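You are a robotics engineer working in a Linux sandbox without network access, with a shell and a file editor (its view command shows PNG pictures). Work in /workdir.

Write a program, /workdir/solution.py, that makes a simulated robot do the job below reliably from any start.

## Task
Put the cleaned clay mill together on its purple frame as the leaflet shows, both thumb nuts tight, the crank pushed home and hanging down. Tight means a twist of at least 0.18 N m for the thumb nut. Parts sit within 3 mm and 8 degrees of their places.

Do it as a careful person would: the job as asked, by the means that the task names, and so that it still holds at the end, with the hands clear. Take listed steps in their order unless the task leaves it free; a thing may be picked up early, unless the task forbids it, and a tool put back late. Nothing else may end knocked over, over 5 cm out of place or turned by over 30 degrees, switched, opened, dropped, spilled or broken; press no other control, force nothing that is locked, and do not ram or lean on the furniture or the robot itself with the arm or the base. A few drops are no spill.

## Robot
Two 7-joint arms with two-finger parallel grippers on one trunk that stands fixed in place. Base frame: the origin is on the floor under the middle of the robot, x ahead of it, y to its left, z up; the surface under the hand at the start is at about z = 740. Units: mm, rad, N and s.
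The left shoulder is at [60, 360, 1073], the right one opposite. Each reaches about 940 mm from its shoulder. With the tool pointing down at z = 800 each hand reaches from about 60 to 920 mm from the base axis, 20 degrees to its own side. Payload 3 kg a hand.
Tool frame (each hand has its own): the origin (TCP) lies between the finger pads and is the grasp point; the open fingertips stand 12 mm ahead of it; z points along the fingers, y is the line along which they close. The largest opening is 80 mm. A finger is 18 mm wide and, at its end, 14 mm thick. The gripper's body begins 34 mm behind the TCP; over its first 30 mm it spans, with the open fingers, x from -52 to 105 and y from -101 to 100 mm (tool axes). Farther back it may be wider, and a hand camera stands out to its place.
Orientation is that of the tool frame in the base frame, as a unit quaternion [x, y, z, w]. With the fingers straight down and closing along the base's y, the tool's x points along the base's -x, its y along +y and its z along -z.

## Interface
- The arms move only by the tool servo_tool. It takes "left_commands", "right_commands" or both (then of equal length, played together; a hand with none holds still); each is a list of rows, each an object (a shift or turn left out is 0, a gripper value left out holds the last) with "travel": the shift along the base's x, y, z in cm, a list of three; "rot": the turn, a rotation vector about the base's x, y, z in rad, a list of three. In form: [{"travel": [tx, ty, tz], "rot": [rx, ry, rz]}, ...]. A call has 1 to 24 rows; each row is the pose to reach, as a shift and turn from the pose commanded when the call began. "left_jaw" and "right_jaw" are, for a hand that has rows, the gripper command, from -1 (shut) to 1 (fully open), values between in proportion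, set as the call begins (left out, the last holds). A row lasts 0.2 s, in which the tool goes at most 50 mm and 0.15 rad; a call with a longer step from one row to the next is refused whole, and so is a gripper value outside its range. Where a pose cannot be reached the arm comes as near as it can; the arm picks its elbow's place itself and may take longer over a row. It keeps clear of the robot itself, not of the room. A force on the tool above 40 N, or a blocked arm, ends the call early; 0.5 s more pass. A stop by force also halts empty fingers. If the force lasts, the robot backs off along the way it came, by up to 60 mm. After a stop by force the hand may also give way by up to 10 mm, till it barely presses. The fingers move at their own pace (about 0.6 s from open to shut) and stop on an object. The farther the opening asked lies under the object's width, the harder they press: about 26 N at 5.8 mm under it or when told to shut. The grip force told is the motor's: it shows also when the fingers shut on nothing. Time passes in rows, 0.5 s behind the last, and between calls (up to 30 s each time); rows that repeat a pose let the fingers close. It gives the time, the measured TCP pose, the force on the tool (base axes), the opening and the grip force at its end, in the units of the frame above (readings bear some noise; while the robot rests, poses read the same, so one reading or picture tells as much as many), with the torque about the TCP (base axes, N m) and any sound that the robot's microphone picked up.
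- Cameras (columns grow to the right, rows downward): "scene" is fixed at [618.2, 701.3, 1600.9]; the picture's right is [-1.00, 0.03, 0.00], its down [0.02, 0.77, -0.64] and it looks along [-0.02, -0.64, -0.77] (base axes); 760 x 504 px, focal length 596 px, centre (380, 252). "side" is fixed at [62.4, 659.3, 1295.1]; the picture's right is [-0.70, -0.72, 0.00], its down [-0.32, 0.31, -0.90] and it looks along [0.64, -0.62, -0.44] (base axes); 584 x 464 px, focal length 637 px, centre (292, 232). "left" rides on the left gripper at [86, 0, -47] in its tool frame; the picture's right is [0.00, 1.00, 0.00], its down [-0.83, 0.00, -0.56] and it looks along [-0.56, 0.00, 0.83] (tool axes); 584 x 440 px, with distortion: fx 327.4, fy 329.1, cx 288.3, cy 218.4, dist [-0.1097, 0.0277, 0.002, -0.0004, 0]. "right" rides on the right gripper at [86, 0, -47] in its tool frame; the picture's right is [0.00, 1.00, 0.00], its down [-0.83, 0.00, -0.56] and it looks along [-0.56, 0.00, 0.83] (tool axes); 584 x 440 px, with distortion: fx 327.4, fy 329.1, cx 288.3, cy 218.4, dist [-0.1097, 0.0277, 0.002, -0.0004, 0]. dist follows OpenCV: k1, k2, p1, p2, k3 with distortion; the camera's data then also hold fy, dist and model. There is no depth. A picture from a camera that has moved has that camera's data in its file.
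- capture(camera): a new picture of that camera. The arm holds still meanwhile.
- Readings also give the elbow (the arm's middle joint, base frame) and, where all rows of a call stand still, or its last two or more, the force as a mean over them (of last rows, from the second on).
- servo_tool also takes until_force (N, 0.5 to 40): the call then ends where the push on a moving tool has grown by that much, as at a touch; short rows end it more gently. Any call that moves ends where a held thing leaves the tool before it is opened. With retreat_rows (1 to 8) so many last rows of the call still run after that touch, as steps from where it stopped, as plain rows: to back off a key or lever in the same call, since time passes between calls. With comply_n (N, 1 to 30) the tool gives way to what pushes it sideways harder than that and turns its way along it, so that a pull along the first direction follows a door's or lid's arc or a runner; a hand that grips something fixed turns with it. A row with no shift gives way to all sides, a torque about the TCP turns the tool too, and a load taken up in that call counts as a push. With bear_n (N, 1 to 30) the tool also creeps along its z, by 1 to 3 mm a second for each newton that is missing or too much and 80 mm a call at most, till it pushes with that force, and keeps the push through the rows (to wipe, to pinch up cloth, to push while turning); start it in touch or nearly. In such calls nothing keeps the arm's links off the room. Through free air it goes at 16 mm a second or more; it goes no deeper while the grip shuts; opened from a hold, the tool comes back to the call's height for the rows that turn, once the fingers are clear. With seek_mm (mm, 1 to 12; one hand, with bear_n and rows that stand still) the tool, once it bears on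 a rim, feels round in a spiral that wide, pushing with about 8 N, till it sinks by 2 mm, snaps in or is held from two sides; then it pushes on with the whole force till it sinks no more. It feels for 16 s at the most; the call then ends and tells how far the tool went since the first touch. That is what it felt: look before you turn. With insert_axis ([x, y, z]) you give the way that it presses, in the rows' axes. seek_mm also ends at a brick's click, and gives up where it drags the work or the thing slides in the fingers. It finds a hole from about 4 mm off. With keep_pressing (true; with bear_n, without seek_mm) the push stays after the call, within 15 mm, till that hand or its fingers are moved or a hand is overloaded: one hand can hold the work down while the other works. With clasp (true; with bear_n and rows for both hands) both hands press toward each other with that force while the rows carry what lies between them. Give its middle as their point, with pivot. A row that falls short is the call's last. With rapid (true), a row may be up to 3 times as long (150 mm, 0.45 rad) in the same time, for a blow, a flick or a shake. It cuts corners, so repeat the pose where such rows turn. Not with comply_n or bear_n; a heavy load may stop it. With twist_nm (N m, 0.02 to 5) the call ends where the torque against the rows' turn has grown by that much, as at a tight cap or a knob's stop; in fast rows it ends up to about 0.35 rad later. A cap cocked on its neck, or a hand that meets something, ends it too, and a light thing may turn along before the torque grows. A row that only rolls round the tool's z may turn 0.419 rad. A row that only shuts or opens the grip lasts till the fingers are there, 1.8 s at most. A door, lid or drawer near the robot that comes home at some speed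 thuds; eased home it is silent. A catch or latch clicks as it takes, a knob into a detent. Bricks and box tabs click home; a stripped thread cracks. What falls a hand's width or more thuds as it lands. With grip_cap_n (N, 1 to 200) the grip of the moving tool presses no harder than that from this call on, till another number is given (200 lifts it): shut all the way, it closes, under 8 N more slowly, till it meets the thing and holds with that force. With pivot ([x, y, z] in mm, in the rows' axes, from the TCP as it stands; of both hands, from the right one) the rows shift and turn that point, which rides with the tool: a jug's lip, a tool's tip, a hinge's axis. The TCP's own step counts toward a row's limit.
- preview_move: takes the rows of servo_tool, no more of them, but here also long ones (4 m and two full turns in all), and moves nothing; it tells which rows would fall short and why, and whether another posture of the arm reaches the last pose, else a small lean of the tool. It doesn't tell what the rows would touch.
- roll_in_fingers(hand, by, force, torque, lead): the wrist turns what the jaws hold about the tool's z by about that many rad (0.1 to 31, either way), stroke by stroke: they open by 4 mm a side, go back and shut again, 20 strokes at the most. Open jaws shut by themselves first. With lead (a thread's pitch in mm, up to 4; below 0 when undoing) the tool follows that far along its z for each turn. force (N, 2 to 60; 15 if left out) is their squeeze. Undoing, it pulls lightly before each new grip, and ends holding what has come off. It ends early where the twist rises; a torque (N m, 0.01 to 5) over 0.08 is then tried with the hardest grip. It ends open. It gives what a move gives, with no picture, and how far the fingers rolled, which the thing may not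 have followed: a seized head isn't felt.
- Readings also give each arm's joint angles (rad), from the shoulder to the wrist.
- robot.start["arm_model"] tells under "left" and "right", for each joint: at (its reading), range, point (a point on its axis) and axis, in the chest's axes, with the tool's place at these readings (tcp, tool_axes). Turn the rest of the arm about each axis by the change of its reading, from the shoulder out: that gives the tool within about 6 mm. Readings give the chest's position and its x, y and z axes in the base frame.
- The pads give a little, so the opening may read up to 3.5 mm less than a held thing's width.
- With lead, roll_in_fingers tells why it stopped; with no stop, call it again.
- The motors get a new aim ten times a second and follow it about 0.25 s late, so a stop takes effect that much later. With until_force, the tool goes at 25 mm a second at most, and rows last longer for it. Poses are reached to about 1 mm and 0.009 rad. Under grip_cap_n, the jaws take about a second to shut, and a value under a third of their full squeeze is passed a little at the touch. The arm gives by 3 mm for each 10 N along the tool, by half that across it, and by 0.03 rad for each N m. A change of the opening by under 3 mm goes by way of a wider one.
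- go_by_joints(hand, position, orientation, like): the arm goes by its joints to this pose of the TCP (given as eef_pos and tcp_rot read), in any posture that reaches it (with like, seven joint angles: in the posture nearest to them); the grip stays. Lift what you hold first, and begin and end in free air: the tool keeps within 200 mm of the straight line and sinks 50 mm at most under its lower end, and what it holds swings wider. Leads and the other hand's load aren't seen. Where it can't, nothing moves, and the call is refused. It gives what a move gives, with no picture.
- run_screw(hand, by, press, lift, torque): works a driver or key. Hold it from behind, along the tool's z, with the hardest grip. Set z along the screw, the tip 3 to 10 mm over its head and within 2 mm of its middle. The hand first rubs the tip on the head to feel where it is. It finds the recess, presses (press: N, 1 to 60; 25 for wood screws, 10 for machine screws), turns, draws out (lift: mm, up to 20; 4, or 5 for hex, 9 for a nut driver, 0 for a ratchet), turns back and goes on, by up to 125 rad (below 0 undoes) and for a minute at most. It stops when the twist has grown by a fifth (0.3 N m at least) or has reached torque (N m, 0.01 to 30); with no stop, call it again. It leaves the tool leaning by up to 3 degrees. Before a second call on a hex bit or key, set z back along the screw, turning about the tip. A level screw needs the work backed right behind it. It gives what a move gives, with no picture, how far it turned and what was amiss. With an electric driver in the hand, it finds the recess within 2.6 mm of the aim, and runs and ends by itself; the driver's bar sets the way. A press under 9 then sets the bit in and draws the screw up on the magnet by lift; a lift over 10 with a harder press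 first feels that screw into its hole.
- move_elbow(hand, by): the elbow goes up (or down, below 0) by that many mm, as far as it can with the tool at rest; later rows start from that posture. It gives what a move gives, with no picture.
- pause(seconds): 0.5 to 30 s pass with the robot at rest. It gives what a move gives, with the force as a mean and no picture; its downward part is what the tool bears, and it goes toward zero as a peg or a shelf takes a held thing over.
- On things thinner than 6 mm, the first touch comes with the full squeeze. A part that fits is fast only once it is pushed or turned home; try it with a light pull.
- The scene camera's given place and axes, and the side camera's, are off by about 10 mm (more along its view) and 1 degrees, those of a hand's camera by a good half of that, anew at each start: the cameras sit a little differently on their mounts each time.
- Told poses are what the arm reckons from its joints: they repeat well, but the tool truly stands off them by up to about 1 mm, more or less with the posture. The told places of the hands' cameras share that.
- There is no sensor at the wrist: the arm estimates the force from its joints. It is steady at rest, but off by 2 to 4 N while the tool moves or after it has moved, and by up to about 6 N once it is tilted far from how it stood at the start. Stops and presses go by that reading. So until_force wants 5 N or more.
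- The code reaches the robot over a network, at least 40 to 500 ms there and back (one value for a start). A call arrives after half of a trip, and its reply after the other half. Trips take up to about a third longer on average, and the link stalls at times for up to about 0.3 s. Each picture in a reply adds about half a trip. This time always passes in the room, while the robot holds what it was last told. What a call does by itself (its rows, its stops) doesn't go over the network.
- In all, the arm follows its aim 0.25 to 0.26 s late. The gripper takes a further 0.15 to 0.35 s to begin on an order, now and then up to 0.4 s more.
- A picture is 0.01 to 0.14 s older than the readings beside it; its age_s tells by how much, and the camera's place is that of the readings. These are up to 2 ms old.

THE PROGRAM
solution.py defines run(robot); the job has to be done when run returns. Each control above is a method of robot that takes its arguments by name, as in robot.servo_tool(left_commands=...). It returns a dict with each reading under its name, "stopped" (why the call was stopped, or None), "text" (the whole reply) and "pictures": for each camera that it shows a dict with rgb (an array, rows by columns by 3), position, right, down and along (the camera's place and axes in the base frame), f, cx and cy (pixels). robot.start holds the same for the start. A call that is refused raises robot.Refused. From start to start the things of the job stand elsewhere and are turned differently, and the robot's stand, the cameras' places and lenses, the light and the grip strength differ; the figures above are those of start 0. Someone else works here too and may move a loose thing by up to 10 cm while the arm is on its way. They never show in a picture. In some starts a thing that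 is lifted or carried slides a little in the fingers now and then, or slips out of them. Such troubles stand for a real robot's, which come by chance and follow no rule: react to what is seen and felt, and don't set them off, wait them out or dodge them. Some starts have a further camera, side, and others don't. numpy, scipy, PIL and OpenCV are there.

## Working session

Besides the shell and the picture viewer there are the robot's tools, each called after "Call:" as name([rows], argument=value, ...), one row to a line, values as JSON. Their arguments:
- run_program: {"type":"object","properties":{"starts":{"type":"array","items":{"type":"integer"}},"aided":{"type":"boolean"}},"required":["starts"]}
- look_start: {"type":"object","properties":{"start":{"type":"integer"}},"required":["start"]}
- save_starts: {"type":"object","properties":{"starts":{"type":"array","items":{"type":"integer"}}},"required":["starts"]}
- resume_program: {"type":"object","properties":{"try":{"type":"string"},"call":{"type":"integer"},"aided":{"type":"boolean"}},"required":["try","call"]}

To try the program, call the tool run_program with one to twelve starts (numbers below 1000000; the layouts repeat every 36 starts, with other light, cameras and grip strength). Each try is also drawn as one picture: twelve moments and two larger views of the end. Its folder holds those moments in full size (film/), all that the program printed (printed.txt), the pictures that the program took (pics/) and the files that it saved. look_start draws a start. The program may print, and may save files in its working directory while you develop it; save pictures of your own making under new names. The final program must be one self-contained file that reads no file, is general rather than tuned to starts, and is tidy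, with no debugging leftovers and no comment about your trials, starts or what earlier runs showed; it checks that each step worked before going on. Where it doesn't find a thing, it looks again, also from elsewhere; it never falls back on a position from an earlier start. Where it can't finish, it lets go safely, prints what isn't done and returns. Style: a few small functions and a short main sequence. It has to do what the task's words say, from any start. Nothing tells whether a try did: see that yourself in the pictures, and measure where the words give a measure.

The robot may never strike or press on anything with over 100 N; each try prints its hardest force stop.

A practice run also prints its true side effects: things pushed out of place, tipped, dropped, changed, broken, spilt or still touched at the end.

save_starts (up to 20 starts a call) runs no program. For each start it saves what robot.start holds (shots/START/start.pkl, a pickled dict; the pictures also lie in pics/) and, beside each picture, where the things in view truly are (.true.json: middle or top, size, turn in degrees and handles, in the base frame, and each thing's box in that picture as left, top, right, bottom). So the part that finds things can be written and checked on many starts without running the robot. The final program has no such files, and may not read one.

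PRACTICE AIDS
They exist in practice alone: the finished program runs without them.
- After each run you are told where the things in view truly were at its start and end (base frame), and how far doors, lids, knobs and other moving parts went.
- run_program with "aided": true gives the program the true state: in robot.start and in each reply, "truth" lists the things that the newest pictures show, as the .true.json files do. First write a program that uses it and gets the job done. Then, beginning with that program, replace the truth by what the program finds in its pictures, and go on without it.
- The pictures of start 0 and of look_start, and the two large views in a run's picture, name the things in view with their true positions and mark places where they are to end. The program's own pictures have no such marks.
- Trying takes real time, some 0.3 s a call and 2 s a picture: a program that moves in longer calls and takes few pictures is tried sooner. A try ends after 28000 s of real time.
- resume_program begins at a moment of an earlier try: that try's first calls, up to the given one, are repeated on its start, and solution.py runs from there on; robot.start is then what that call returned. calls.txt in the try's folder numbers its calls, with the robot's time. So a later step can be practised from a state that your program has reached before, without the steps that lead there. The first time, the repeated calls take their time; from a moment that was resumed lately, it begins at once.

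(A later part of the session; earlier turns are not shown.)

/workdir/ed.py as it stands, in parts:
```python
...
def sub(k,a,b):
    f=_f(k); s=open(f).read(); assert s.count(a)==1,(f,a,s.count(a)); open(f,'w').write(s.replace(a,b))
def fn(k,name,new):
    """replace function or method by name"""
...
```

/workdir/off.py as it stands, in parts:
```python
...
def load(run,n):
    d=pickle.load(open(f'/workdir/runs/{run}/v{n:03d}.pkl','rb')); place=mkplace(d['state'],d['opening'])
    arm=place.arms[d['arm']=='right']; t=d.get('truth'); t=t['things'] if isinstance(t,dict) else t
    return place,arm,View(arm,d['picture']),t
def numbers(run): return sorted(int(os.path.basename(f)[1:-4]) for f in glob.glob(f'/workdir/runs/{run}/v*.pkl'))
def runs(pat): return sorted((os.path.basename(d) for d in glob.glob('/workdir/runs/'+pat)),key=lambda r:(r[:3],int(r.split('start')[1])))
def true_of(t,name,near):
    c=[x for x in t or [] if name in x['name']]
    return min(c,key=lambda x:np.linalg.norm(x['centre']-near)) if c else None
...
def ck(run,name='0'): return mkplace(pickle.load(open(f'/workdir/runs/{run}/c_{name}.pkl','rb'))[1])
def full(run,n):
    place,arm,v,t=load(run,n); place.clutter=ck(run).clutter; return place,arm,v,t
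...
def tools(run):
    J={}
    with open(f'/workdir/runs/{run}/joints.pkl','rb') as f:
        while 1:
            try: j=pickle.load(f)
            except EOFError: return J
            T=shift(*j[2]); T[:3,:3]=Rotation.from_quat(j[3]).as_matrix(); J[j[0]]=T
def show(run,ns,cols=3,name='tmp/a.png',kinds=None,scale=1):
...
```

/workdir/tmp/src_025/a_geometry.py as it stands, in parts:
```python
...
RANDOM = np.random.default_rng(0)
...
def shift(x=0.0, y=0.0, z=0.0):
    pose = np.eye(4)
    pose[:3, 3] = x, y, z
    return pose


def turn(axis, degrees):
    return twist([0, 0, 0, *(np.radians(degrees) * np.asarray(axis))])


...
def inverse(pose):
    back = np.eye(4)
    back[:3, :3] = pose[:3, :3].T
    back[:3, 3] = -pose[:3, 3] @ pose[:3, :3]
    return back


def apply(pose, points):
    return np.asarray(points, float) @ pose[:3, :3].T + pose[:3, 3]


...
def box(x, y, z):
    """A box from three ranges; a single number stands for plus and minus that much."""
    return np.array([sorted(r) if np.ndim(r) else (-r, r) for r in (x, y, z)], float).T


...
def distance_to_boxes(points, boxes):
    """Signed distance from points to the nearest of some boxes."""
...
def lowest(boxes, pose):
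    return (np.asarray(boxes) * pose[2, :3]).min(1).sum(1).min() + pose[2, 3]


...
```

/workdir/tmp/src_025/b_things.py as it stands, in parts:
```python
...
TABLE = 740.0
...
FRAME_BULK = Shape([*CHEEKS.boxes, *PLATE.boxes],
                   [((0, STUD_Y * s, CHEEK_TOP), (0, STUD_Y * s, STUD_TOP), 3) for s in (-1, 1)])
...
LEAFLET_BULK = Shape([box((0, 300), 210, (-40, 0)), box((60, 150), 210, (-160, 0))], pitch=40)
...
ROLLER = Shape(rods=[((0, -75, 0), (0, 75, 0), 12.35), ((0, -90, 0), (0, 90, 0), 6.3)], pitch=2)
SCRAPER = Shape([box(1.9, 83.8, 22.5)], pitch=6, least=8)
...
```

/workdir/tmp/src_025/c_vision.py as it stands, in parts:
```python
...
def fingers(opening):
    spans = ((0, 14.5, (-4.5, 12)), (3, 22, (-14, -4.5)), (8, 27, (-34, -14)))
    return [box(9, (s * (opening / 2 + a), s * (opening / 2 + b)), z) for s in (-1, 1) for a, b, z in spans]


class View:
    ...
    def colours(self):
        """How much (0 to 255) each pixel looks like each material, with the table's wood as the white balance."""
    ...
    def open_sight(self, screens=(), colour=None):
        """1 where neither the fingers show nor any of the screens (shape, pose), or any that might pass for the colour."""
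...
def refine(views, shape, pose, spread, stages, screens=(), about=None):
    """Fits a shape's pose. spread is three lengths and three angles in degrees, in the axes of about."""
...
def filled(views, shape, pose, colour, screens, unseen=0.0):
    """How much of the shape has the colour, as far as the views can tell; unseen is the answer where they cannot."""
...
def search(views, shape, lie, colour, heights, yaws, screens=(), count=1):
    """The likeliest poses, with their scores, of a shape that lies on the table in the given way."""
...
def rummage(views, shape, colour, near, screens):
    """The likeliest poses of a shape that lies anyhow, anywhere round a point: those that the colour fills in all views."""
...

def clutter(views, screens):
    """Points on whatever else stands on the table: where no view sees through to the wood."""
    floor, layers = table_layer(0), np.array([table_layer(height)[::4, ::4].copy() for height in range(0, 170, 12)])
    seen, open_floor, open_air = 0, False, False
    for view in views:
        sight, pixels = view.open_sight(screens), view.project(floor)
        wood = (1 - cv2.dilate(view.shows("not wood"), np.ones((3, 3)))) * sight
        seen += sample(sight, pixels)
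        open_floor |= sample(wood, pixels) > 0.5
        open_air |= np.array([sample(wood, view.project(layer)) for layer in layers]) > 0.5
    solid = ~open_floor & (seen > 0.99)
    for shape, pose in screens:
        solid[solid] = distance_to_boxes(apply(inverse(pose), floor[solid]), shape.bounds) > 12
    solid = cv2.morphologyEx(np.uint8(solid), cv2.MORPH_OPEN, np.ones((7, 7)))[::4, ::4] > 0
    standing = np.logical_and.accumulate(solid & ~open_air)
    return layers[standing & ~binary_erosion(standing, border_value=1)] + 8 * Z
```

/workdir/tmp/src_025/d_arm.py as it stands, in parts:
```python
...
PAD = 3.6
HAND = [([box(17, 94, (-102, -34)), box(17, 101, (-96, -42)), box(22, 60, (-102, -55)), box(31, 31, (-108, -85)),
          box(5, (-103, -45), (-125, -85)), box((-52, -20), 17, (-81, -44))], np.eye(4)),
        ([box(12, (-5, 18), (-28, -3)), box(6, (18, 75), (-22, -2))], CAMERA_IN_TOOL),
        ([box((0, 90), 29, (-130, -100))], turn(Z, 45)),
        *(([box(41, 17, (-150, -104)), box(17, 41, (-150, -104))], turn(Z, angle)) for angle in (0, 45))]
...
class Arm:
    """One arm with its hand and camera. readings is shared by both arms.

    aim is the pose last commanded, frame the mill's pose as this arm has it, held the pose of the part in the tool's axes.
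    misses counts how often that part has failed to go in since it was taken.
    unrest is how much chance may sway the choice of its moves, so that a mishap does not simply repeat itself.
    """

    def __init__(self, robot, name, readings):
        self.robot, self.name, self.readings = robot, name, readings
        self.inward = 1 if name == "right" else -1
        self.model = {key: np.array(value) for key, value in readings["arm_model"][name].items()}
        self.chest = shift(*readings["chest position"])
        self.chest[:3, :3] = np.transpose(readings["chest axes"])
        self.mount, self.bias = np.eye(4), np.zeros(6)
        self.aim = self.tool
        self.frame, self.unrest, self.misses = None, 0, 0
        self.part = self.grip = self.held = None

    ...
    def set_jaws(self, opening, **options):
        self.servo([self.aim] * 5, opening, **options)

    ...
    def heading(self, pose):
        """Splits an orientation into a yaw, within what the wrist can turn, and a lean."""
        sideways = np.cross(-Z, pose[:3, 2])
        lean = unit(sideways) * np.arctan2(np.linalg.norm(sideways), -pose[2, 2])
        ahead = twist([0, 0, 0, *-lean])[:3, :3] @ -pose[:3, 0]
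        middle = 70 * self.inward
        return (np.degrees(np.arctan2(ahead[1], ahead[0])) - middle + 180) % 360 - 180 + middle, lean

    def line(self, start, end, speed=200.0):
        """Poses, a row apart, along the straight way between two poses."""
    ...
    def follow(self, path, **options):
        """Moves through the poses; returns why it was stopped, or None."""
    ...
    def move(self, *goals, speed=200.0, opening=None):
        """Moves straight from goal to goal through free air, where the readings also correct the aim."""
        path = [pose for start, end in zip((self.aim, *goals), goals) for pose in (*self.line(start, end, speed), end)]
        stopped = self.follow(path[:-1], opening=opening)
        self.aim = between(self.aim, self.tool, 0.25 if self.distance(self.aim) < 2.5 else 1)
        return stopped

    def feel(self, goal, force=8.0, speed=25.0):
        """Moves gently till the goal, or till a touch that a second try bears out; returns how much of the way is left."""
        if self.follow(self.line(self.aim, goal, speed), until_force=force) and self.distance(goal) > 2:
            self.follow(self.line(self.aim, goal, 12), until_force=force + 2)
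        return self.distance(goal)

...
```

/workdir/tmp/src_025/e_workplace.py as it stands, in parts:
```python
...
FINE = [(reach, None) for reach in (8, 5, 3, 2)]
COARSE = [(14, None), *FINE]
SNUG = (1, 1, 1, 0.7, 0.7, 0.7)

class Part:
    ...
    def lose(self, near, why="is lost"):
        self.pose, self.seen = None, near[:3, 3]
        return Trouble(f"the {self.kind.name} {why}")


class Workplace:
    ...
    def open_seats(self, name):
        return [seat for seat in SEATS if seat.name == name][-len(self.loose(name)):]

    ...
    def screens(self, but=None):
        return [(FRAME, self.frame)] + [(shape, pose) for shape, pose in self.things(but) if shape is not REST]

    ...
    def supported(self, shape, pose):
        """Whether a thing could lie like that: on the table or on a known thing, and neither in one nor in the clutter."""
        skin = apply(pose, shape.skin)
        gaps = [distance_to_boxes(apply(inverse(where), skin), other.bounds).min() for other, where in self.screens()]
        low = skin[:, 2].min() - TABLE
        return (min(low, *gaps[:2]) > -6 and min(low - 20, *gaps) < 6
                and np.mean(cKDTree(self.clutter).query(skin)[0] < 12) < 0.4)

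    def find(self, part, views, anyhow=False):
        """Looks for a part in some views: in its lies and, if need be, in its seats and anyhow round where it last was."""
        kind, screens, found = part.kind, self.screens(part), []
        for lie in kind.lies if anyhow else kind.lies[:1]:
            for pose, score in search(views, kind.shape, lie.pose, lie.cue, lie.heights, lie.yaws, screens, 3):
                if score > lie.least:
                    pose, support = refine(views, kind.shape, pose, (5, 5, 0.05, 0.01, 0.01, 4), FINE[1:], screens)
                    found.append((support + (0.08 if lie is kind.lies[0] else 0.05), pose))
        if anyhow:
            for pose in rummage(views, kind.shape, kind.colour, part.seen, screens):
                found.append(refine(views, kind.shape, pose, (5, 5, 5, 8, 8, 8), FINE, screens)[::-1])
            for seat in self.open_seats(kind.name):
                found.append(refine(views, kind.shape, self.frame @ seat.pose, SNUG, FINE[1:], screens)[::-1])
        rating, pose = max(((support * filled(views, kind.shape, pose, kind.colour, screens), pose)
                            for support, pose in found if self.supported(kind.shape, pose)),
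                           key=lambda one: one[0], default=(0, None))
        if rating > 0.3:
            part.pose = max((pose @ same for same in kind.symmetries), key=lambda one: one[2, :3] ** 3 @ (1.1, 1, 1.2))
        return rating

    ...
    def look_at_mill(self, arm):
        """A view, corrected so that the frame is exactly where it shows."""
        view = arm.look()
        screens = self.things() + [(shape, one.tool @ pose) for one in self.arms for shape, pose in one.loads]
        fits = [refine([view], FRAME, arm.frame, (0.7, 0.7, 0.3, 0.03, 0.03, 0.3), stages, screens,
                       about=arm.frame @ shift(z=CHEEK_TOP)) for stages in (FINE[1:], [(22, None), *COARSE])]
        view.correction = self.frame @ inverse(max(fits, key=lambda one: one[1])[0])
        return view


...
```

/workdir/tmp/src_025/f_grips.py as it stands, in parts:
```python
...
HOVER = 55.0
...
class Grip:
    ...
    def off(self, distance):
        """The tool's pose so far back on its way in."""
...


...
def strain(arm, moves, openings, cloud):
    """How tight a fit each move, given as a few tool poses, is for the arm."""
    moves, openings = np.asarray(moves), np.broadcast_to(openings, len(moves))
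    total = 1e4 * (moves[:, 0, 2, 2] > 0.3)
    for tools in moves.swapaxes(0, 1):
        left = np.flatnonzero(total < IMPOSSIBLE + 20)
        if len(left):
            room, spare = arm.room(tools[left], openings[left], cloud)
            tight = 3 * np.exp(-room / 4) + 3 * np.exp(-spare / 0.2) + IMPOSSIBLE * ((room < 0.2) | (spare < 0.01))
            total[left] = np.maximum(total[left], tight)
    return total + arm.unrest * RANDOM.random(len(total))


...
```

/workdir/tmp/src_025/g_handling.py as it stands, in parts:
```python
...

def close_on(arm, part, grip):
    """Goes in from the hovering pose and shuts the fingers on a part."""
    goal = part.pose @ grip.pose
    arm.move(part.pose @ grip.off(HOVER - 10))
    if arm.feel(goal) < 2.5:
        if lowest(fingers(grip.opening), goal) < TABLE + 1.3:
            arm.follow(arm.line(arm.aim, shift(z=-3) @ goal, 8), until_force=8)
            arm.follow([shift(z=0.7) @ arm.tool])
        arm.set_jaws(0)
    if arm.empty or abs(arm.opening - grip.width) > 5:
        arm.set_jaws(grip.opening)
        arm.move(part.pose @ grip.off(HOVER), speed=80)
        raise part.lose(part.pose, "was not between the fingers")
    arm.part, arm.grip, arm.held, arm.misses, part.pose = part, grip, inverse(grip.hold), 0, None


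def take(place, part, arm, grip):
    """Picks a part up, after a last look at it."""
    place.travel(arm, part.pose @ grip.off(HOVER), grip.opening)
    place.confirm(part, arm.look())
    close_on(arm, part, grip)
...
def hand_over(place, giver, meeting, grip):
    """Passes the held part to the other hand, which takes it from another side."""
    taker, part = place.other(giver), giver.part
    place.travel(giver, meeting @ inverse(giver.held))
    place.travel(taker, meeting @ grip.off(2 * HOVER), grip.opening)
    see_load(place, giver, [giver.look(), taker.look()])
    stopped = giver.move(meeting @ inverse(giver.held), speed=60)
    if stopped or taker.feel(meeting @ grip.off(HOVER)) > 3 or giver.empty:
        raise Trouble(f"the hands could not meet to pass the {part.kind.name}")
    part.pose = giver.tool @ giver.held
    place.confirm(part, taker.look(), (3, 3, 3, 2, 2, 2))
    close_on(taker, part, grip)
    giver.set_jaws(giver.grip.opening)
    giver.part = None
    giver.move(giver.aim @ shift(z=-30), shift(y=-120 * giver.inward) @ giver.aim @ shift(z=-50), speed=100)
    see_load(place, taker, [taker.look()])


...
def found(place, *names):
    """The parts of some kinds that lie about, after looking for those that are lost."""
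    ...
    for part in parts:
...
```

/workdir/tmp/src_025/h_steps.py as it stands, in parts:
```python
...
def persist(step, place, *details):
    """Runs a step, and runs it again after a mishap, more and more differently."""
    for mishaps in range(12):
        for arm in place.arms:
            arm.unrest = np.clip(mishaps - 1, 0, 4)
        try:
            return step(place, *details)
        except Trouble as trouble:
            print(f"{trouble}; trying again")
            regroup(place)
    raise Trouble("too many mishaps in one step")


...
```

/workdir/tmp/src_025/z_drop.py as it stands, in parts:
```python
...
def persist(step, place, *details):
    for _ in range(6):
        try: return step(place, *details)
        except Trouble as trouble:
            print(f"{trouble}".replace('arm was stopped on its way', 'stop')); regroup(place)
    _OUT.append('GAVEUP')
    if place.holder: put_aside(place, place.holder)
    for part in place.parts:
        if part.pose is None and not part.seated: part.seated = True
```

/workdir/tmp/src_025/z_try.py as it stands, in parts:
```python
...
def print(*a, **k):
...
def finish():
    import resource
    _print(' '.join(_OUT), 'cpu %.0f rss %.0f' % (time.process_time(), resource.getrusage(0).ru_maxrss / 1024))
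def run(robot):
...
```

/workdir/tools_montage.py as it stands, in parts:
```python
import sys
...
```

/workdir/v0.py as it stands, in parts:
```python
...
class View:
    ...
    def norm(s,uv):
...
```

View /workdir/tmp/a.png

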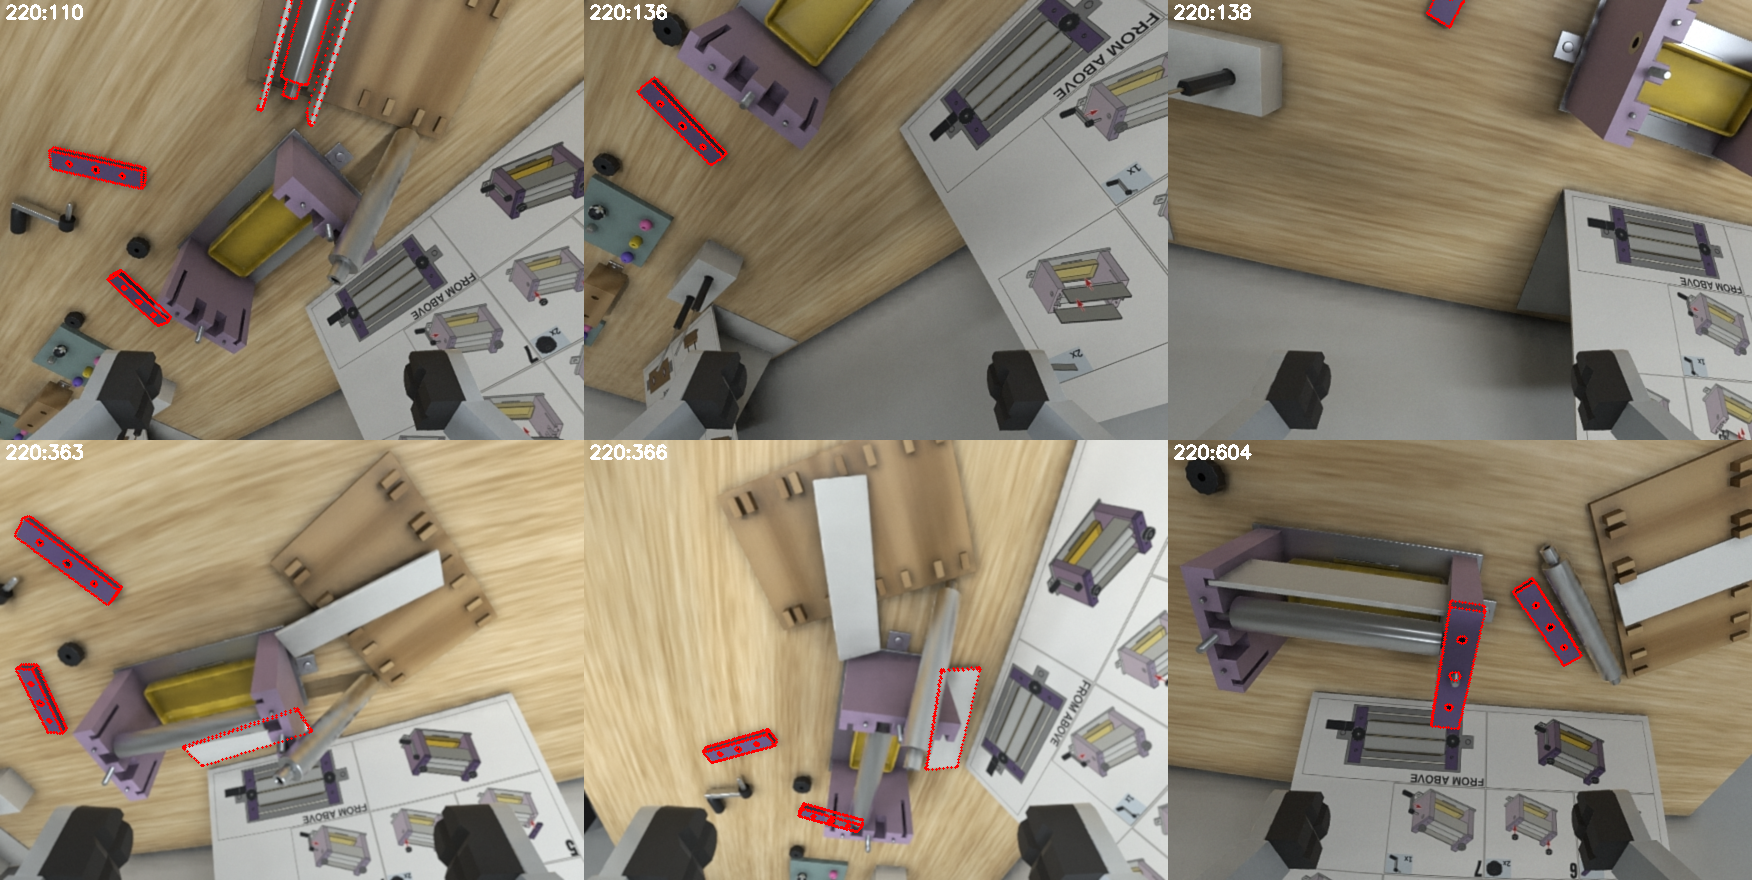

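```bash
cd /workdir && cat > tmp/drags.py <<'E'
from off import *
import re
for R in runs(os.environ.get('PAT','026*')):
    J=tools(R); L=open(f'runs/{R}/log.txt').read().split('\n'); last=None; pend=None; k=0; arm=ck(R).arms[0]
    for i,l in enumerate(L):
        if l.startswith('FIND') and 'None' not in l:
            kind=l.split()[1]; p=np.array(l.split('[')[-1].strip(']').split(),float)
            if pend and k<int(os.environ.get('MAX',9)): print(R[9:],kind[:3],pend,'->',p[:3].round()); k+=1
            pend=None
        if "'until_force': 16}" in l and not pend:
            n=int(l.split()[0][1:]); m=re.search(r"r (\[.*?\]).*-> (\[.*?\]) F (\[.*?\]).* o (\S+)",l); h=arm.heading(J[n])
            pend=f"#{n} from {J[n-1][:3,3].round()} way {np.array(m[1].strip('[]').split(),float).round()[:2]} went {(J[n]-J[n-1])[:2,3].round()} Fz{m[3].split()[-1][:-1]} o{float(m[4]):.0f} lean{np.degrees(np.linalg.norm(h[1])):.0f}"
E
PAT='026_start2[23][689]' python - < tmp/drags.py | sed 's/\. / /g; s/\.\]/]/g; s/  */ /g'
```

```text
226 rol #190 from [816 242 781] way [-78 78] went [-78 77] Fz2.7 o4 lean19 -> [821 209 752]
226 rol #203 from [818 252 780] way [-55 95] went [-55 95] Fz2.2 o4 lean19 -> [820 237 752]
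226 rol #218 from [823 305 780] way [-78 78] went [-79 78] Fz2.1 o4 lean6 -> [791 283 752]
226 scr #341 from [576 -46 769] way [78 78] went [77 78] Fz0.0 o0 lean41 -> [570 -86 742]
229 scr #184 from [614 -87 800] way [-87 -50] went [-87 -50] Fz0.8 o4 lean13 -> [572 -11 765]
229 scr #218 from [557 63 794] way [ -28 -106] went [ -28 -106] Fz-0.6 o8 lean4 -> [573 -12 769]
229 scr #252 from [562 -4 793] way [ -28 -106] went [ -29 -106] Fz0.6 o3 lean1 -> [562 1 762]
229 scr #266 from [561 49 795] way [ -28 -106] went [ -29 -107] Fz-0.8 o8 lean5 -> [560 1 763]
229 scr #282 from [565 74 796] way [ 0 -110] went [ -1 -110] Fz-0.2 o11 lean4 -> [563 1 762]
229 scr #300 from [566 33 795] way [ -28 -106] went [ -29 -106] Fz1.7 o0 lean7 -> [562 1 763]
229 scr #316 from [561 25 795] way [ -28 -106] went [ -28 -106] Fz-0.1 o7 lean4 -> [562 1 763]
229 scr #332 from [560 62 796] way [ -28 -106] went [ -29 -106] Fz-0.7 o8 lean6 -> [562 1 763]
229 scr #344 from [557 45 798] way [ -28 -106] went [ -28 -106] Fz2.7 o0 lean17 -> [560 1 763]
238 scr #196 from [522 246 756] way [ 0 -110] went [ -1 -110] Fz4.3 o0 lean2 -> [569 87 742]
238 scr #259 from [776 131 800] way [-28 28] went [-29 27] Fz1.1 o14 lean40 -> [795 112 742]
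238 scr #272 from [806 151 760] way [15 26] went [16 25] Fz5.8 o2 lean15 -> [809 138 742]
238 scr #284 from [821 203 758] way [-20 -35] went [-19 -34] Fz3.9 o41 lean6 -> [789 104 742]
238 scr #297 from [789 176 758] way [ 0 50] went [ 0 50] Fz5.5 o3 lean6 -> [790 154 742]
238 scr #311 from [801 210 758] way [ 20 -35] went [ 20 -34] Fz4.4 o0 lean8 -> [809 120 742]
238 scr #324 from [810 193 759] way [-21 -21] went [-20 -20] Fz4.1 o13 lean8 -> [789 100 742]
238 scr #337 from [800 154 757] way [ 0 50] went [ 1 50] Fz5.4 o0 lean10 -> [790 149 742]
238 scr #350 from [778 200 760] way [21 21] went [22 20] Fz5.5 o6 lean14 -> [811 170 742]
```

```bash
cd /workdir && grep "FIND scr" runs/026_start232/log.txt | tail -n +3 | cut -c1-150 | head -6; grep "FIND scr" runs/026_start229/log.txt | tail -n +3 | cut -c1-150 | head -4;  grep "FIND nut" runs/026_start217/log.txt | tail -n +3 | cut -c1-150 | head -12; cat > tmp/x.py <<'E'
from off import *
def near(R,k,a,b): return [(R,n) for n in numbers(R) if n>k][a:b]
show(None,near('026_start232',208,0,2)+near('026_start229',172,1,3)+near('026_start217',426,0,2),kinds=('roller','scraper','nut'))
E
python - < tmp/x.py
```

```text
FIND scraper [190, 192, 194, 196] rating 0.88 [584.3  -94.95 744.67 101.21 -40.29 105.51]
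FIND scraper [209, 211, 213, 215] rating 0.31 [ 730.88 -110.78  847.52   16.9   -26.25    8.25]
FIND scraper [226, 228, 230, 232] rating 0.30 None
FIND scraper [226, 228, 230, 232, 235, 237, 240, 242] rating 0.68 [ 943.68 -648.61  742.    -69.51  -69.13  -69.51]
FIND scraper [311, 313] rating 0.31 [1027.79 -920.6   810.34   12.64   22.64   47.58]
FIND scraper [317, 320, 324, 326] rating 0.67 [ 943.   -648.59  742.    -69.4   -69.2   -69.4 ]
FIND scraper [155, 157, 159, 161] rating 0.70 [596.78   0.63 762.54   0.    -0.     0.47]
FIND scraper [174, 176, 178, 180] rating 0.86 [604.91  -5.56 762.56   0.     0.   179.1 ]
FIND scraper [188, 191, 194, 196] rating 0.32 [572.14 -10.96 765.05  -3.71  -8.    -0.88]
FIND scraper [207, 209, 211, 213] rating 0.35 [563.33   1.46 762.27  43.24   0.19 174.62]
FIND nut [406, 408, 410, 412] rating 0.92 [ 507.64 -227.8   747.99   -0.     -0.      0.  ]
FIND nut [429, 431, 433, 435] rating 0.80 [ 616.74 -154.44  748.      0.      0.      0.  ]
FIND nut [510, 512, 514, 516] rating 0.65 [736.24  55.59 845.37 138.27  -1.92 113.77]
FIND nut [524, 526, 529, 531] rating 0.50 [741.23  55.   843.87   0.86 -79.58   1.97]
FIND nut [538, 540, 542, 544] rating 0.35 [734.68  58.8  845.18  37.17 -40.26  79.37]
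FIND nut [555, 558, 561, 564] rating 0.35 [734.92  58.62 844.44  38.09 -42.01  77.21]
FIND nut [579, 582, 585, 588] rating 0.32 [ 736.98   58.15  845.05 -120.74  -56.12  -75.59]
FIND nut [598, 600, 602, 604] rating 0.42 [ 734.85   61.16  849.53 -108.19  -94.65  -45.56]
FIND nut [617, 620, 623, 626] rating 0.34 [ 737.2    60.21  845.65 -120.68  -58.83  -75.82]
FIND nut [634, 636, 638, 640] rating 0.37 [733.29  62.07 849.64 -96.07 -98.18 -46.27]
FIND nut [647, 650, 652, 655] rating 0.33 [731.99  63.18 848.87  38.68 -42.24  79.32]
```

View /workdir/tmp/a.png

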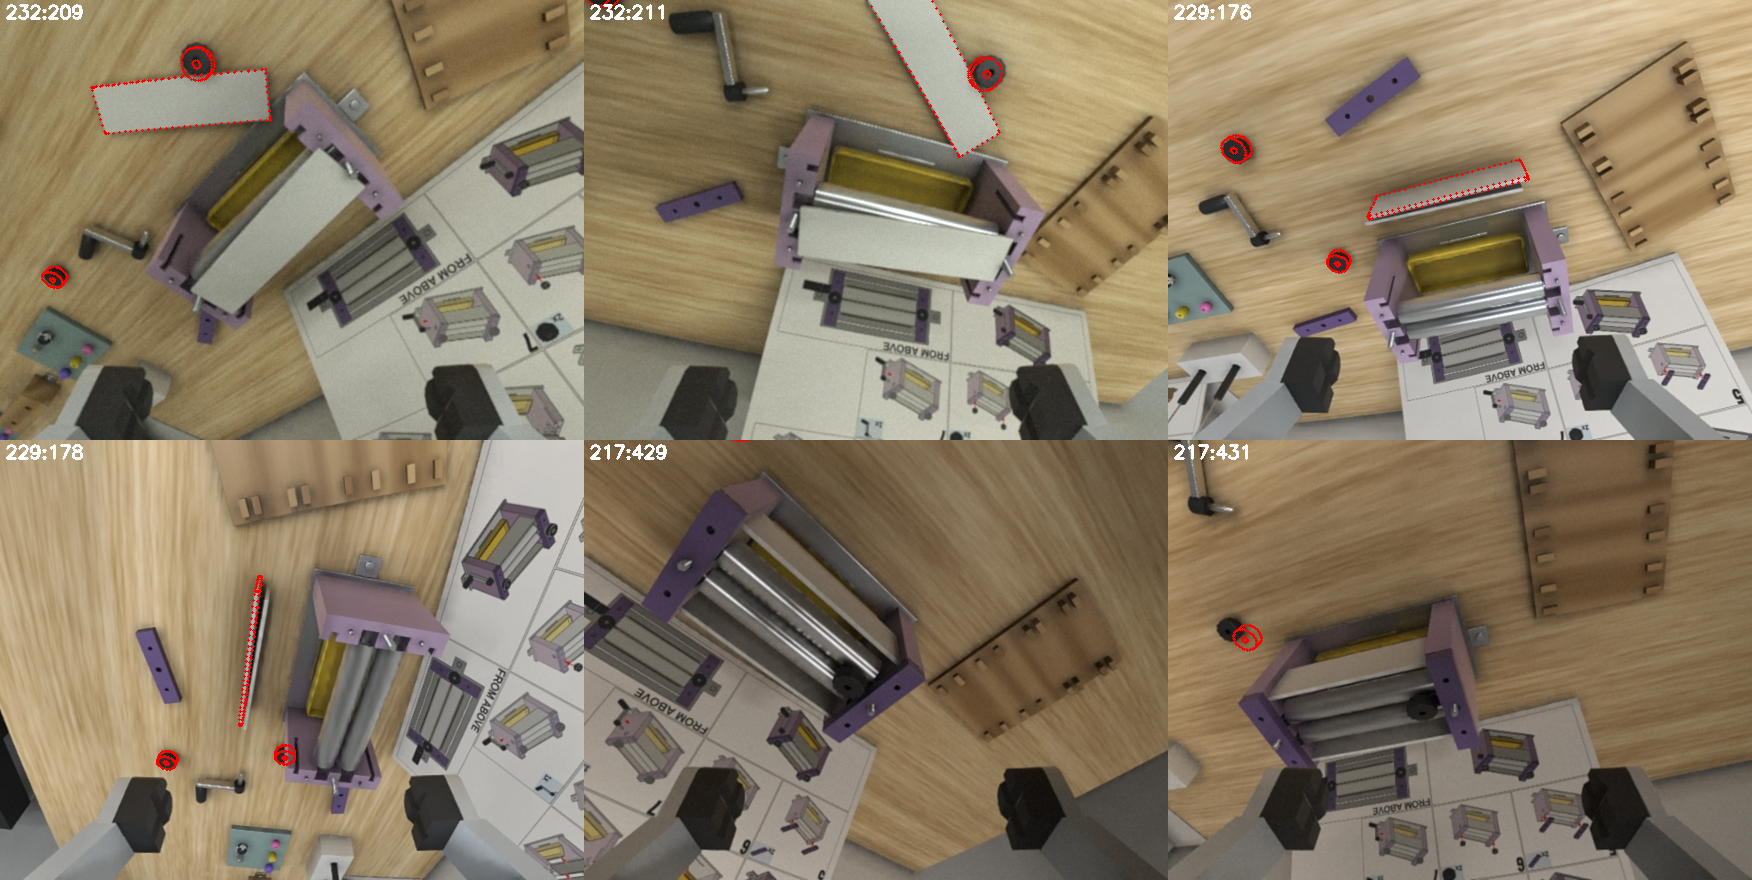

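```bash
cd /workdir && cat > tmp/x.py <<'E'
from off import *
import re
print(cv2.__version__,hasattr(cv2,'createLineSegmentDetector'))
out={}; n=0
for R in runs('01[4-9]*')+runs('02*'):
    if not os.path.exists(f'runs/{R}/c_0.pkl') or not os.path.exists(f'runs/{R}/log.txt'): continue
    L=open(f'runs/{R}/log.txt').read().split('\n'); pend=False; n+=1
    try: F=pickle.load(open(f'runs/{R}/c_0.pkl','rb'))[1]['frame'][:3,3]
    except Exception: continue
    for l in L:
        if l.startswith('PRINT') and ('left the tool' in l or 'slipped' in l): pend=True
        if pend and l.startswith('FIND') and 'None' not in l:
            p=np.array(l.split('[')[-1].strip(']').split(),float); out.setdefault(l.split()[1],[]).append(f"{R[1:3]}:{R[9:]}{(p[:3]-F).round().astype(int).tolist()}".replace(' ','')); pend=False
print(n)
for k,v in out.items(): print(k,len(v),*v)
E
python - < tmp/x.py
```

```text
4.12.0 True
78
scraper 9 15:4[-285,94,2] 15:4[-100,199,31] 15:4[-148,-22,2] 18:25[-68,300,14] 19:67[-96,29,2] 19:67[-128,15,4] 21:134[42,0,82] 25:192[-147,292,2] 25:213[-147,-10,22]
tray 10 16:6[-265,-134,9] 18:31[-175,0,9] 19:2[-306,-68,9] 19:5[4,-227,10] 19:5[-20,-217,9] 19:5[-26,-220,10] 19:5[-22,-216,9] 21:137[195,-255,9] 21:137[195,-260,9] 22:151[0,-2,13]
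nut 7 18:28[150,-532,13] 19:67[-78,61,8] 20:118[36,-249,7] 20:121[-171,-155,8] 22:137[-315,-161,8] 25:189[1,-147,8] 26:217[32,58,105]
cover 10 18:33[13,-169,5] 20:118[-41,-227,4] 20:118[-199,89,4] 20:142[-327,-142,5] 21:132[107,-211,5] 21:137[-107,-4,5] 22:151[76,-275,5] 25:199[31,-213,5] 25:213[76,-195,5] 26:217[-140,65,5]
crank 10 19:2[-82,-175,9] 20:128[-101,-233,9] 20:132[-279,59,8] 20:132[-208,-31,8] 20:132[-276,44,8] 20:132[-275,47,8] 20:132[-273,40,8] 20:132[-274,41,8] 21:142[-192,-70,8] 26:217[-207,-99,9]
roller 5 21:134[6,242,22] 21:134[66,250,22] 22:150[-93,258,22] 25:213[-74,0,12] 26:217[-122,167,22]
```

```bash
cd /workdir && cat tmp/cases.py; cat > tmp/x.py <<'E'
from off import *
import time
R='026_start232'
for ns in ((209,211,213,215),(226,228,230,232)):
    views=[load(R,n)[2] for n in ns]; place,arm,v,t=full(R,ns[-1]); sc=place.screens()
    print(true_of(t,'scraper',np.array([705,-100,850]))['centre'])
    t0=time.time(); out=[]
    for x,z,yaw,roll in RANDOM.uniform((-40,100,-15,20),(40,115,15,160),(80,4)):
        p,s=refine(views,SCRAPER,place.frame@shift(x,0,z)@turn(Z,yaw)@turn(Y,roll),(8,8,8,5,20,8),[(22,None),*COARSE[:-1]],sc)
        out.append((s,filled(views,SCRAPER,p,'grey',sc),place.supported(SCRAPER,p),p[:3,3]))
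    print(time.time()-t0,*['%.2f/%.2f %s %s'%o for o in sorted(out,key=lambda o:-o[0]*o[1])[:12]],sep='\n ')
E
python - < tmp/x.py
```

```text
from cases import *
import sys,time,os
from multiprocessing import Pool
def one(run):
    out=[]
    for run,call,place,part,views,t in cases(run):
        if len(views)<2: continue
        t0=time.time(); r=place.find(part,views,True)
        e=np.linalg.norm(middle(part)-t['centre']) if part.pose is not None else -1
        out.append(f"{run[1:3]}/{run[9:]}#{call} {part.kind.name[:3]} t{t['tilt']} z{t['centre'][2]-740:.0f} r{r:.2f} e{e:.0f}"+(' !!!' if not 0<=e<5 else ''))
    return out
with Pool(os.cpu_count()) as p: print('; '.join(sum(p.map(one,runs(os.environ.get('PAT','01[6-9]_*')),1),[])))
[709.0, -99.0, 848.0]
10.189361572265625
 0.77/1.00 True [708.3 -97.2 847.5]
 0.77/1.00 True [708.2 -97.2 847.5]
 0.77/1.00 True [708.3 -97.2 847.5]
 0.77/1.00 True [708.3 -97.2 847.5]
 0.77/1.00 True [708.3 -97.2 847.5]
 0.77/1.00 True [708.2 -97.2 847.5]
 0.77/1.00 True [708.3 -97.2 847.5]
 0.77/1.00 True [708.3 -97.2 847.5]
 0.77/1.00 True [708.3 -97.2 847.5]
 0.77/1.00 True [708.2 -97.2 847.5]
 0.77/1.00 True [708.3 -97.2 847.5]
 0.77/1.00 True [708.2 -97.2 847.5]
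[711.0, -98.0, 848.0]
10.464089632034302
 0.76/1.00 True [710.3 -97.2 847.6]
 0.76/1.00 True [710.2 -97.2 847.6]
 0.75/1.00 True [710.3 -97.2 847.5]
 0.75/1.00 True [710.2 -97.2 847.6]
 0.75/1.00 True [710.3 -97.2 847.6]
 0.75/1.00 True [710.3 -97.2 847.5]
 0.75/1.00 True [710.2 -97.2 847.6]
 0.75/1.00 True [710.2 -97.2 847.6]
 0.75/1.00 True [710.2 -97.2 847.5]
 0.75/1.00 True [710.2 -97.2 847.6]
 0.75/1.00 True [710.2 -97.2 847.6]
 0.75/1.00 True [710.2 -97.2 847.6]
```

```bash
cd /workdir && cat > tmp/x.py <<'E'
from off import *
R='026_start220'; ns=(110,112,114,116)
views=[load(R,n)[2] for n in ns]; place,arm,v,t=full(R,ns[-1]); sc=place.screens()
x=true_of(t,'roller',np.array([740,60,820])); print(x)
for p in rummage(views,ROLLER,'grey',np.array([714,77,890]),sc)[:12]:
    q,s=refine(views,ROLLER,p,(5,5,5,8,8,8),FINE,sc); print(p[:3,3],p[:3,1],q[:3,3],round(s,2),round(filled(views,ROLLER,q,'grey',sc),2),place.supported(ROLLER,q))
cv2.imwrite('tmp/a.png',cv2.resize(np.vstack([np.hstack([v.rgb for v in views]),np.hstack([np.dstack([v.colours['grey']*v.open_sight(sc,'grey')]*3) for v in views])])[...,::-1],None,fx=.7,fy=.7,interpolation=cv2.INTER_AREA))
E
python - < tmp/x.py
```

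```text
{'name': 'steel roller', 'centre': [724.0, 83.0, 823.0], 'size': [25.0, 25.0, 180.0], 'yaw': -141.0, 'tilt': 38, 'foot_top_z': [741.0, 904.0]}
[691.9  39.1 819.2] [-0.4  0.1 -0.9] [693.   39.9 818. ] 0.27 0.62 False
[698.2  -1.1 821.8] [-0.3 -0.6 -0.7] [697.3   1.1 822.8] 0.23 0.49 True
[696.   18.7 818.7] [-0.3 -0.3 -0.9] [695.5  18.6 819.1] 0.23 0.49 True
[691.1   8.  811.7] [-0.4 -0.5 -0.8] [690.2   7.4 812.7] 0.21 0.5 True
[ 919.9 -173.9  859.1] [-0.7  0.6  0.4] [ 920.2 -174.7  858.4] 0.03 0.93 False
[ 932.5 -182.4  850. ] [-0.7  0.6  0.4] [ 929.7 -180.9  850. ] 0.06 0.91 False
[687.5  39.5 819.3] [-0.4  0.1 -0.9] [689.9  39.4 817.2] 0.33 0.62 False
[ 927.2 -178.6  855.5] [ 0.7 -0.6 -0.4] [ 926.  -180.   853.1] 0.06 0.91 False
[ 917.9 -173.6  857. ] [ 0.7 -0.6 -0.5] [ 918.  -175.9  855.6] 0.04 0.92 False
[ 930.3 -182.   853.2] [ 0.6 -0.6 -0.5] [ 937.2 -182.9  858.4] 0.17 1.0 False
[ 919.7 -172.3  860.9] [ 0.7 -0.6 -0.4] [ 920.4 -173.5  860. ] 0.06 0.92 False
[700.6   1.9 821.4] [-0.2 -0.6 -0.8] [700.4   5.5 822.5] 0.21 0.49 True[ WARN:0@5.017] global loadsave.cpp:1063 imwrite_ Unsupported depth image for selected encoder is fallbacked to CV_8U.
```

View /workdir/tmp/a.png

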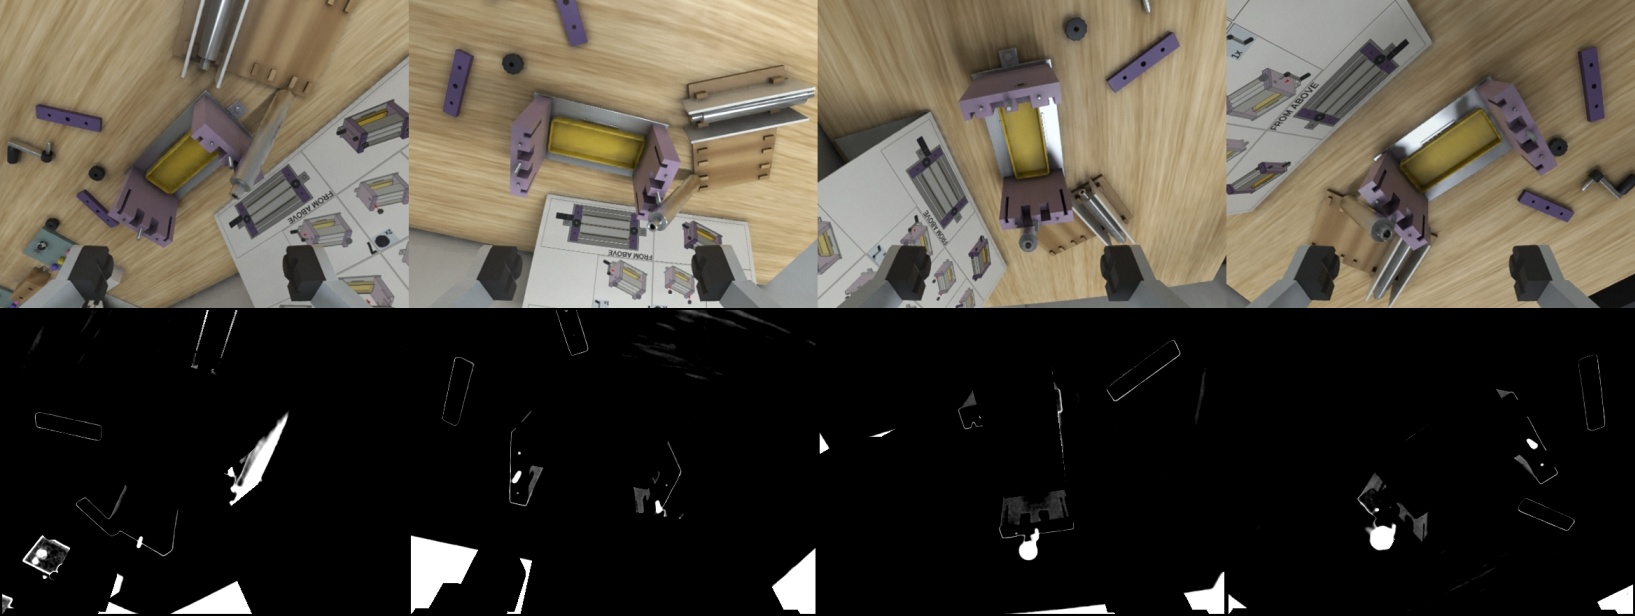

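```bash
cd /workdir && ./lg.sh 026_start220 371 377 170;  ./lg.sh 026_start220 420 424 170; ./lg.sh 026_start217 547 551 170;  ./lg.sh 026_start217 568 574 170; grep -il "memory" runs/*/printed.txt runs/*/log.txt | head -3; grep -ih "memory" runs/*/printed.txt runs/*/log.txt | head -3 | cut -c1-300
```

```text
#371 t969 l 18r [-51.1 53.4 -86.6] {jaw: 0.4} -> [642.4 236.7 815.2] o 55.9 0.0
 v372 SCRAPER sup 0.95 moved [0.48 -0.05 0.01] [0. 0. -0.13] at [644.88 133.77 758.62]
#373 t970 l 2r [-1.3 -5.5 -8.1] -> [641.1 231.5 807.5] o 55.9 0.0
#374 t973 l 11r [-9.3 -24.4 -36.7] {uf: 8.0} -> [634.4 211.5 777.8] o 55.9 0.1 {stopped: " 11 (left hand): touch
#375 t974 l 5r [-2.5 -4.9 -7.1] {uf: 10.0} -> [634.7 211.4 777.6] o 55.9 0.0 {stopped: " 4 (left hand): touch
#376 t976 l 5r [0. 0. 0.] {jaw: 0.4} -> [634.7 211.5 777.6] o 55.9 0.1
#377 t978 l 4r [8.7 24.9 38.] -> [642.5 235.9 815.1] o 55.9 0.0
PRINT the scraper was not between the fingers
#420 t1113 l 2r [-0.8 0.9 -10.1] -> [631.8 152.7 818.2] o 55.6 0.0
#421 t1116 l 11r [0. -0. -45.1] {uf: 8.0} -> [632.2 153.2 773.1] o 55.6 0.0
#422 t1118 l 5r [0. 0. 0.] {jaw: -1.0} -> [632.2 153.2 773.1] o 0.0 27.3
#423 t1120 l 5r [0. 0. 0.] {jaw: 0.4} -> [632.2 153.2 773.1] o 56.2 0.0
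#424 t1122 l 5r [-0. 0. 55.] -> [631.4 152.2 827.6] o 56.2 0.1
PRINT the scraper was not between the fingers
#548 t1451 r 2r [-0.5 8.3 -7.8] -> [738.7 24.4 888.6] o 38.0 0.0
#549 t1453 r 10r [-4.3 28. -34.9] {uf: 8.0} -> [734.1 52.4 856.1] o 38.4 0.6
#550 t1455 r 5r [0. 0. 0.] {jaw: -0.05} -> [734.1 52.4 856.0] o 38.4 0.6
#551 t1456 r 5r [5.3 -34.5 42.5] -> [739.9 17.8 895.7] o 38.0 0.0
PRINT the nut was not between the fingers
#568 t1504 r 5r [49.7 71.3 -24.] {jaw: -0.05} -> [735.1 11.3 887.5] o 38.0 0.0
 v569 NUT sup 0.28 moved [0.02 3.2 0.] [0. 0. 0.28] at [734.95 61.82 844.44]
#570 t1505 r 2r [0.1 10.6 -6.7] -> [735.7 21.7 881.4] o 38.0 0.1
#571 t1508 r 11r [-0.8 32.9 -30.8] {uf: 8.0} -> [734.3 55.6 852.0] o 38.4 1.2
#572 t1514 r 5r [0. 0. 0.] {jaw: -1.0} -> [740.0 53.7 853.7] F [11.1 0.7 2.3] o 23.3 24.3
#573 t1516 r 5r [0. 0. 30.] -> [734.4 55.1 880.1] o 0.0 16.6
 v574 TRUE nut in tool [-20.1 9.9 19.2] 123.0 106 [825.0 864.0]
PRINT the nut slipped out of the fingers
```

```bash
cd /workdir && cat > tmp/e.py <<'E'
from ed import *
sub('d','''HAND = [([box(17, 94, (-102, -34)), box(17, 101, (-96, -42)), box(22, 60, (-102, -55)), box(31, 31, (-108, -85)),
          box(5, (-103, -45), (-125, -85)), box((-52, -20), 17, (-81, -44))], np.eye(4)),''',
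'''HAND = [([box(17, 94, (-102, -34)), box(17, 101, (-96, -42)), box(22, 60, (-102, -55)), box(22, 92, (-104, -72)),
          box(27, 74, (-106, -80)), box(31, 40, (-108, -85)), box(5, (-103, -45), (-125, -85)),
          box((-52, -20), 17, (-81, -44))], np.eye(4)),''')
sub('d','''    unrest is how much chance may sway the choice of its moves, so that a mishap does not simply repeat itself.
''','''    So that a mishap does not simply repeat itself, it shuns the balked poses, and chance sways its choices by unrest.
''')
sub('d','self.frame, self.unrest, self.misses = None, 0, 0','self.frame, self.balked, self.unrest, self.misses = None, [], 0, 0')
sub('f','''    return total + arm.unrest * RANDOM.random(len(total))''',
'''    for pose in arm.balked:
        total += 30 * np.exp(-abs((moves[:, 0] - pose) * (60, 60, 60, 1)).max((1, 2)) / 12)
    return total + arm.unrest * RANDOM.random(len(total))''')
fn('g','close_on','''
def close_on(arm, part, grip):
    """Goes in from the hovering pose and shuts the fingers on a part. After balked tries, a shallower hold will do."""
    goal = part.pose @ grip.pose
    on_table = lowest(fingers(grip.opening), goal) < TABLE + 1.3
    arm.move(part.pose @ grip.off(HOVER - 10))
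    short = arm.feel(shift(z=2.5 * on_table) @ goal)
    if short < min(2.5 + 3 * len(arm.balked), 9):
        if on_table:
            arm.follow(arm.line(arm.aim, shift(z=-3) @ goal, 6), until_force=8)
        if on_table or short > 2.5:
            arm.follow([shift(z=0.7) @ arm.tool])
        arm.set_jaws(0)
    if arm.empty or abs(arm.opening - grip.width) > 5:
        arm.balked.append(goal)
        arm.set_jaws(grip.opening)
        arm.move(part.pose @ grip.off(HOVER), speed=80)
        raise part.lose(part.pose, "was not between the fingers")
    arm.part, arm.grip, arm.held, arm.misses, part.pose = part, grip, inverse(grip.hold), 0, None
''')
sub('g','''    giver.move(giver.aim @ shift(z=-30), shift(y=-120 * giver.inward) @ giver.aim @ shift(z=-50), speed=100)''',
'''    giver.move(giver.aim @ shift(z=-2 * HOVER), speed=100)''')
sub('h','''            arm.unrest = np.clip(mishaps - 1, 0, 4)
''','''            arm.unrest, arm.balked = np.clip(mishaps - 1, 0, 4), arm.balked[-4:] if mishaps else []
''')
sub('e','''            for seat in self.open_seats(kind.name):
''','''            for pose in across_mill(kind.shape):
                found.append(refine(views, kind.shape, self.frame @ pose, (8, 8, 8, 5, 20, 8), WIDE, screens)[::-1])
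            for seat in self.open_seats(kind.name):
''')
sub('e','''SNUG = (''','''WIDE = [(22, None), *COARSE]
SNUG = (''')
sub('e','(FINE[1:], [(22, None), *COARSE])','(FINE[1:], WIDE)')
sub('e','in its lies and, if need be, in its seats and anyhow round where it last was."""','in its lies and, if need be, on the mill and anyhow round where it last was."""')
sub('c','''def clutter(''','''def across_mill(shape):
    """Rough poses of a shape that has fallen across the cheeks, if it is long enough for that."""
    guesses = RANDOM.uniform((-40, 100, -15, 20), (40, 115, 15, 160), (30 * (shape.bounds.max() > 80), 4))
    return [shift(x, 0, z) @ turn(Z, yaw) @ turn(Y, roll) for x, z, yaw, roll in guesses]


def clutter(''')
sub('/workdir/src/z_drop.py','''    for _ in range(6):
''','''    for k in range(8):
        for arm in place.arms: arm.unrest, arm.balked = np.clip(k - 1, 0, 4), arm.balked[-4:] if k else []
''')
sub('/workdir/src/z_try.py',"    import resource\n","    import resource; log('LIMIT', resource.getrlimit(resource.RLIMIT_AS), resource.getrlimit(resource.RLIMIT_CPU))\n")
E
python - < tmp/e.py && ./build.sh && cat > tmp/x.py <<'E'
from off import *
import re
from multiprocessing import Pool
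OLD=[box(17, 94, (-102, -34)), box(17, 101, (-96, -42)), box(22, 60, (-102, -55)), box(31, 31, (-108, -85)),box(5, (-103, -45), (-125, -85)), box((-52, -20), 17, (-81, -44))]
def one(R):
    J=tools(R); pl=ck(R); c=apply(pl.frame,FRAME_BULK.skin); c=np.vstack([c,apply(pl.fixed[0][1],LEAFLET_BULK.skin)]); out=[]
    for n,T in J.items():
        p=apply(inverse(T),c); p=p[(abs(p+55*Z)<(70,130,110)).all(1)]
        if not len(p): continue
        d=distance_to_boxes(p,HAND[0][0]); o=distance_to_boxes(p,OLD).min()
        if d.min()<3.5 and d.min()<o-.5: out.append((round(d.min(),1),round(o,1),R,n,p[d.argmin()].round()))
    return min(out,default=None,key=lambda o:o[0])
with Pool(2) as P: print(*[o for o in P.map(one,runs('01[6-9]*')+runs('02[0-256]*')) if o],sep='\n')
E
python - < tmp/x.py
```

```text
(np.float64(2.6), np.float64(8.4), '016_start4', 191, array([ 30., -64., -84.]))
(np.float64(-0.3), np.float64(4.6), '018_start7', 68, array([ -31.,  -38., -104.]))
(np.float64(1.3), np.float64(2.9), '018_start33', 268, array([ 32., -39., -91.]))
(np.float64(-2.2), np.float64(4.4), '018_start35', 69, array([ 29., -35., -94.]))
(np.float64(2.6), np.float64(5.5), '019_start5', 453, array([-30.,  73., -91.]))
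(np.float64(3.0), np.float64(6.4), '021_start123', 444, array([-34.,  37., -91.]))
(np.float64(0.9), np.float64(3.6), '022_start151', 38, array([ -32.,  -37., -109.]))
(np.float64(-1.6), np.float64(7.3), '025_start199', 37, array([-29., -38., -87.]))
(np.float64(-1.0), np.float64(3.1), '025_start215', 37, array([ 26., -44., -94.]))
(np.float64(1.5), np.float64(2.5), '026_start220', 466, array([-32., -33., -84.]))
(np.float64(-0.3), np.float64(8.8), '026_start226', 36, array([-27., -74., -91.]))
(np.float64(-1.0), np.float64(5.2), '026_start238', 591, array([  26.,  -68., -104.]))
```

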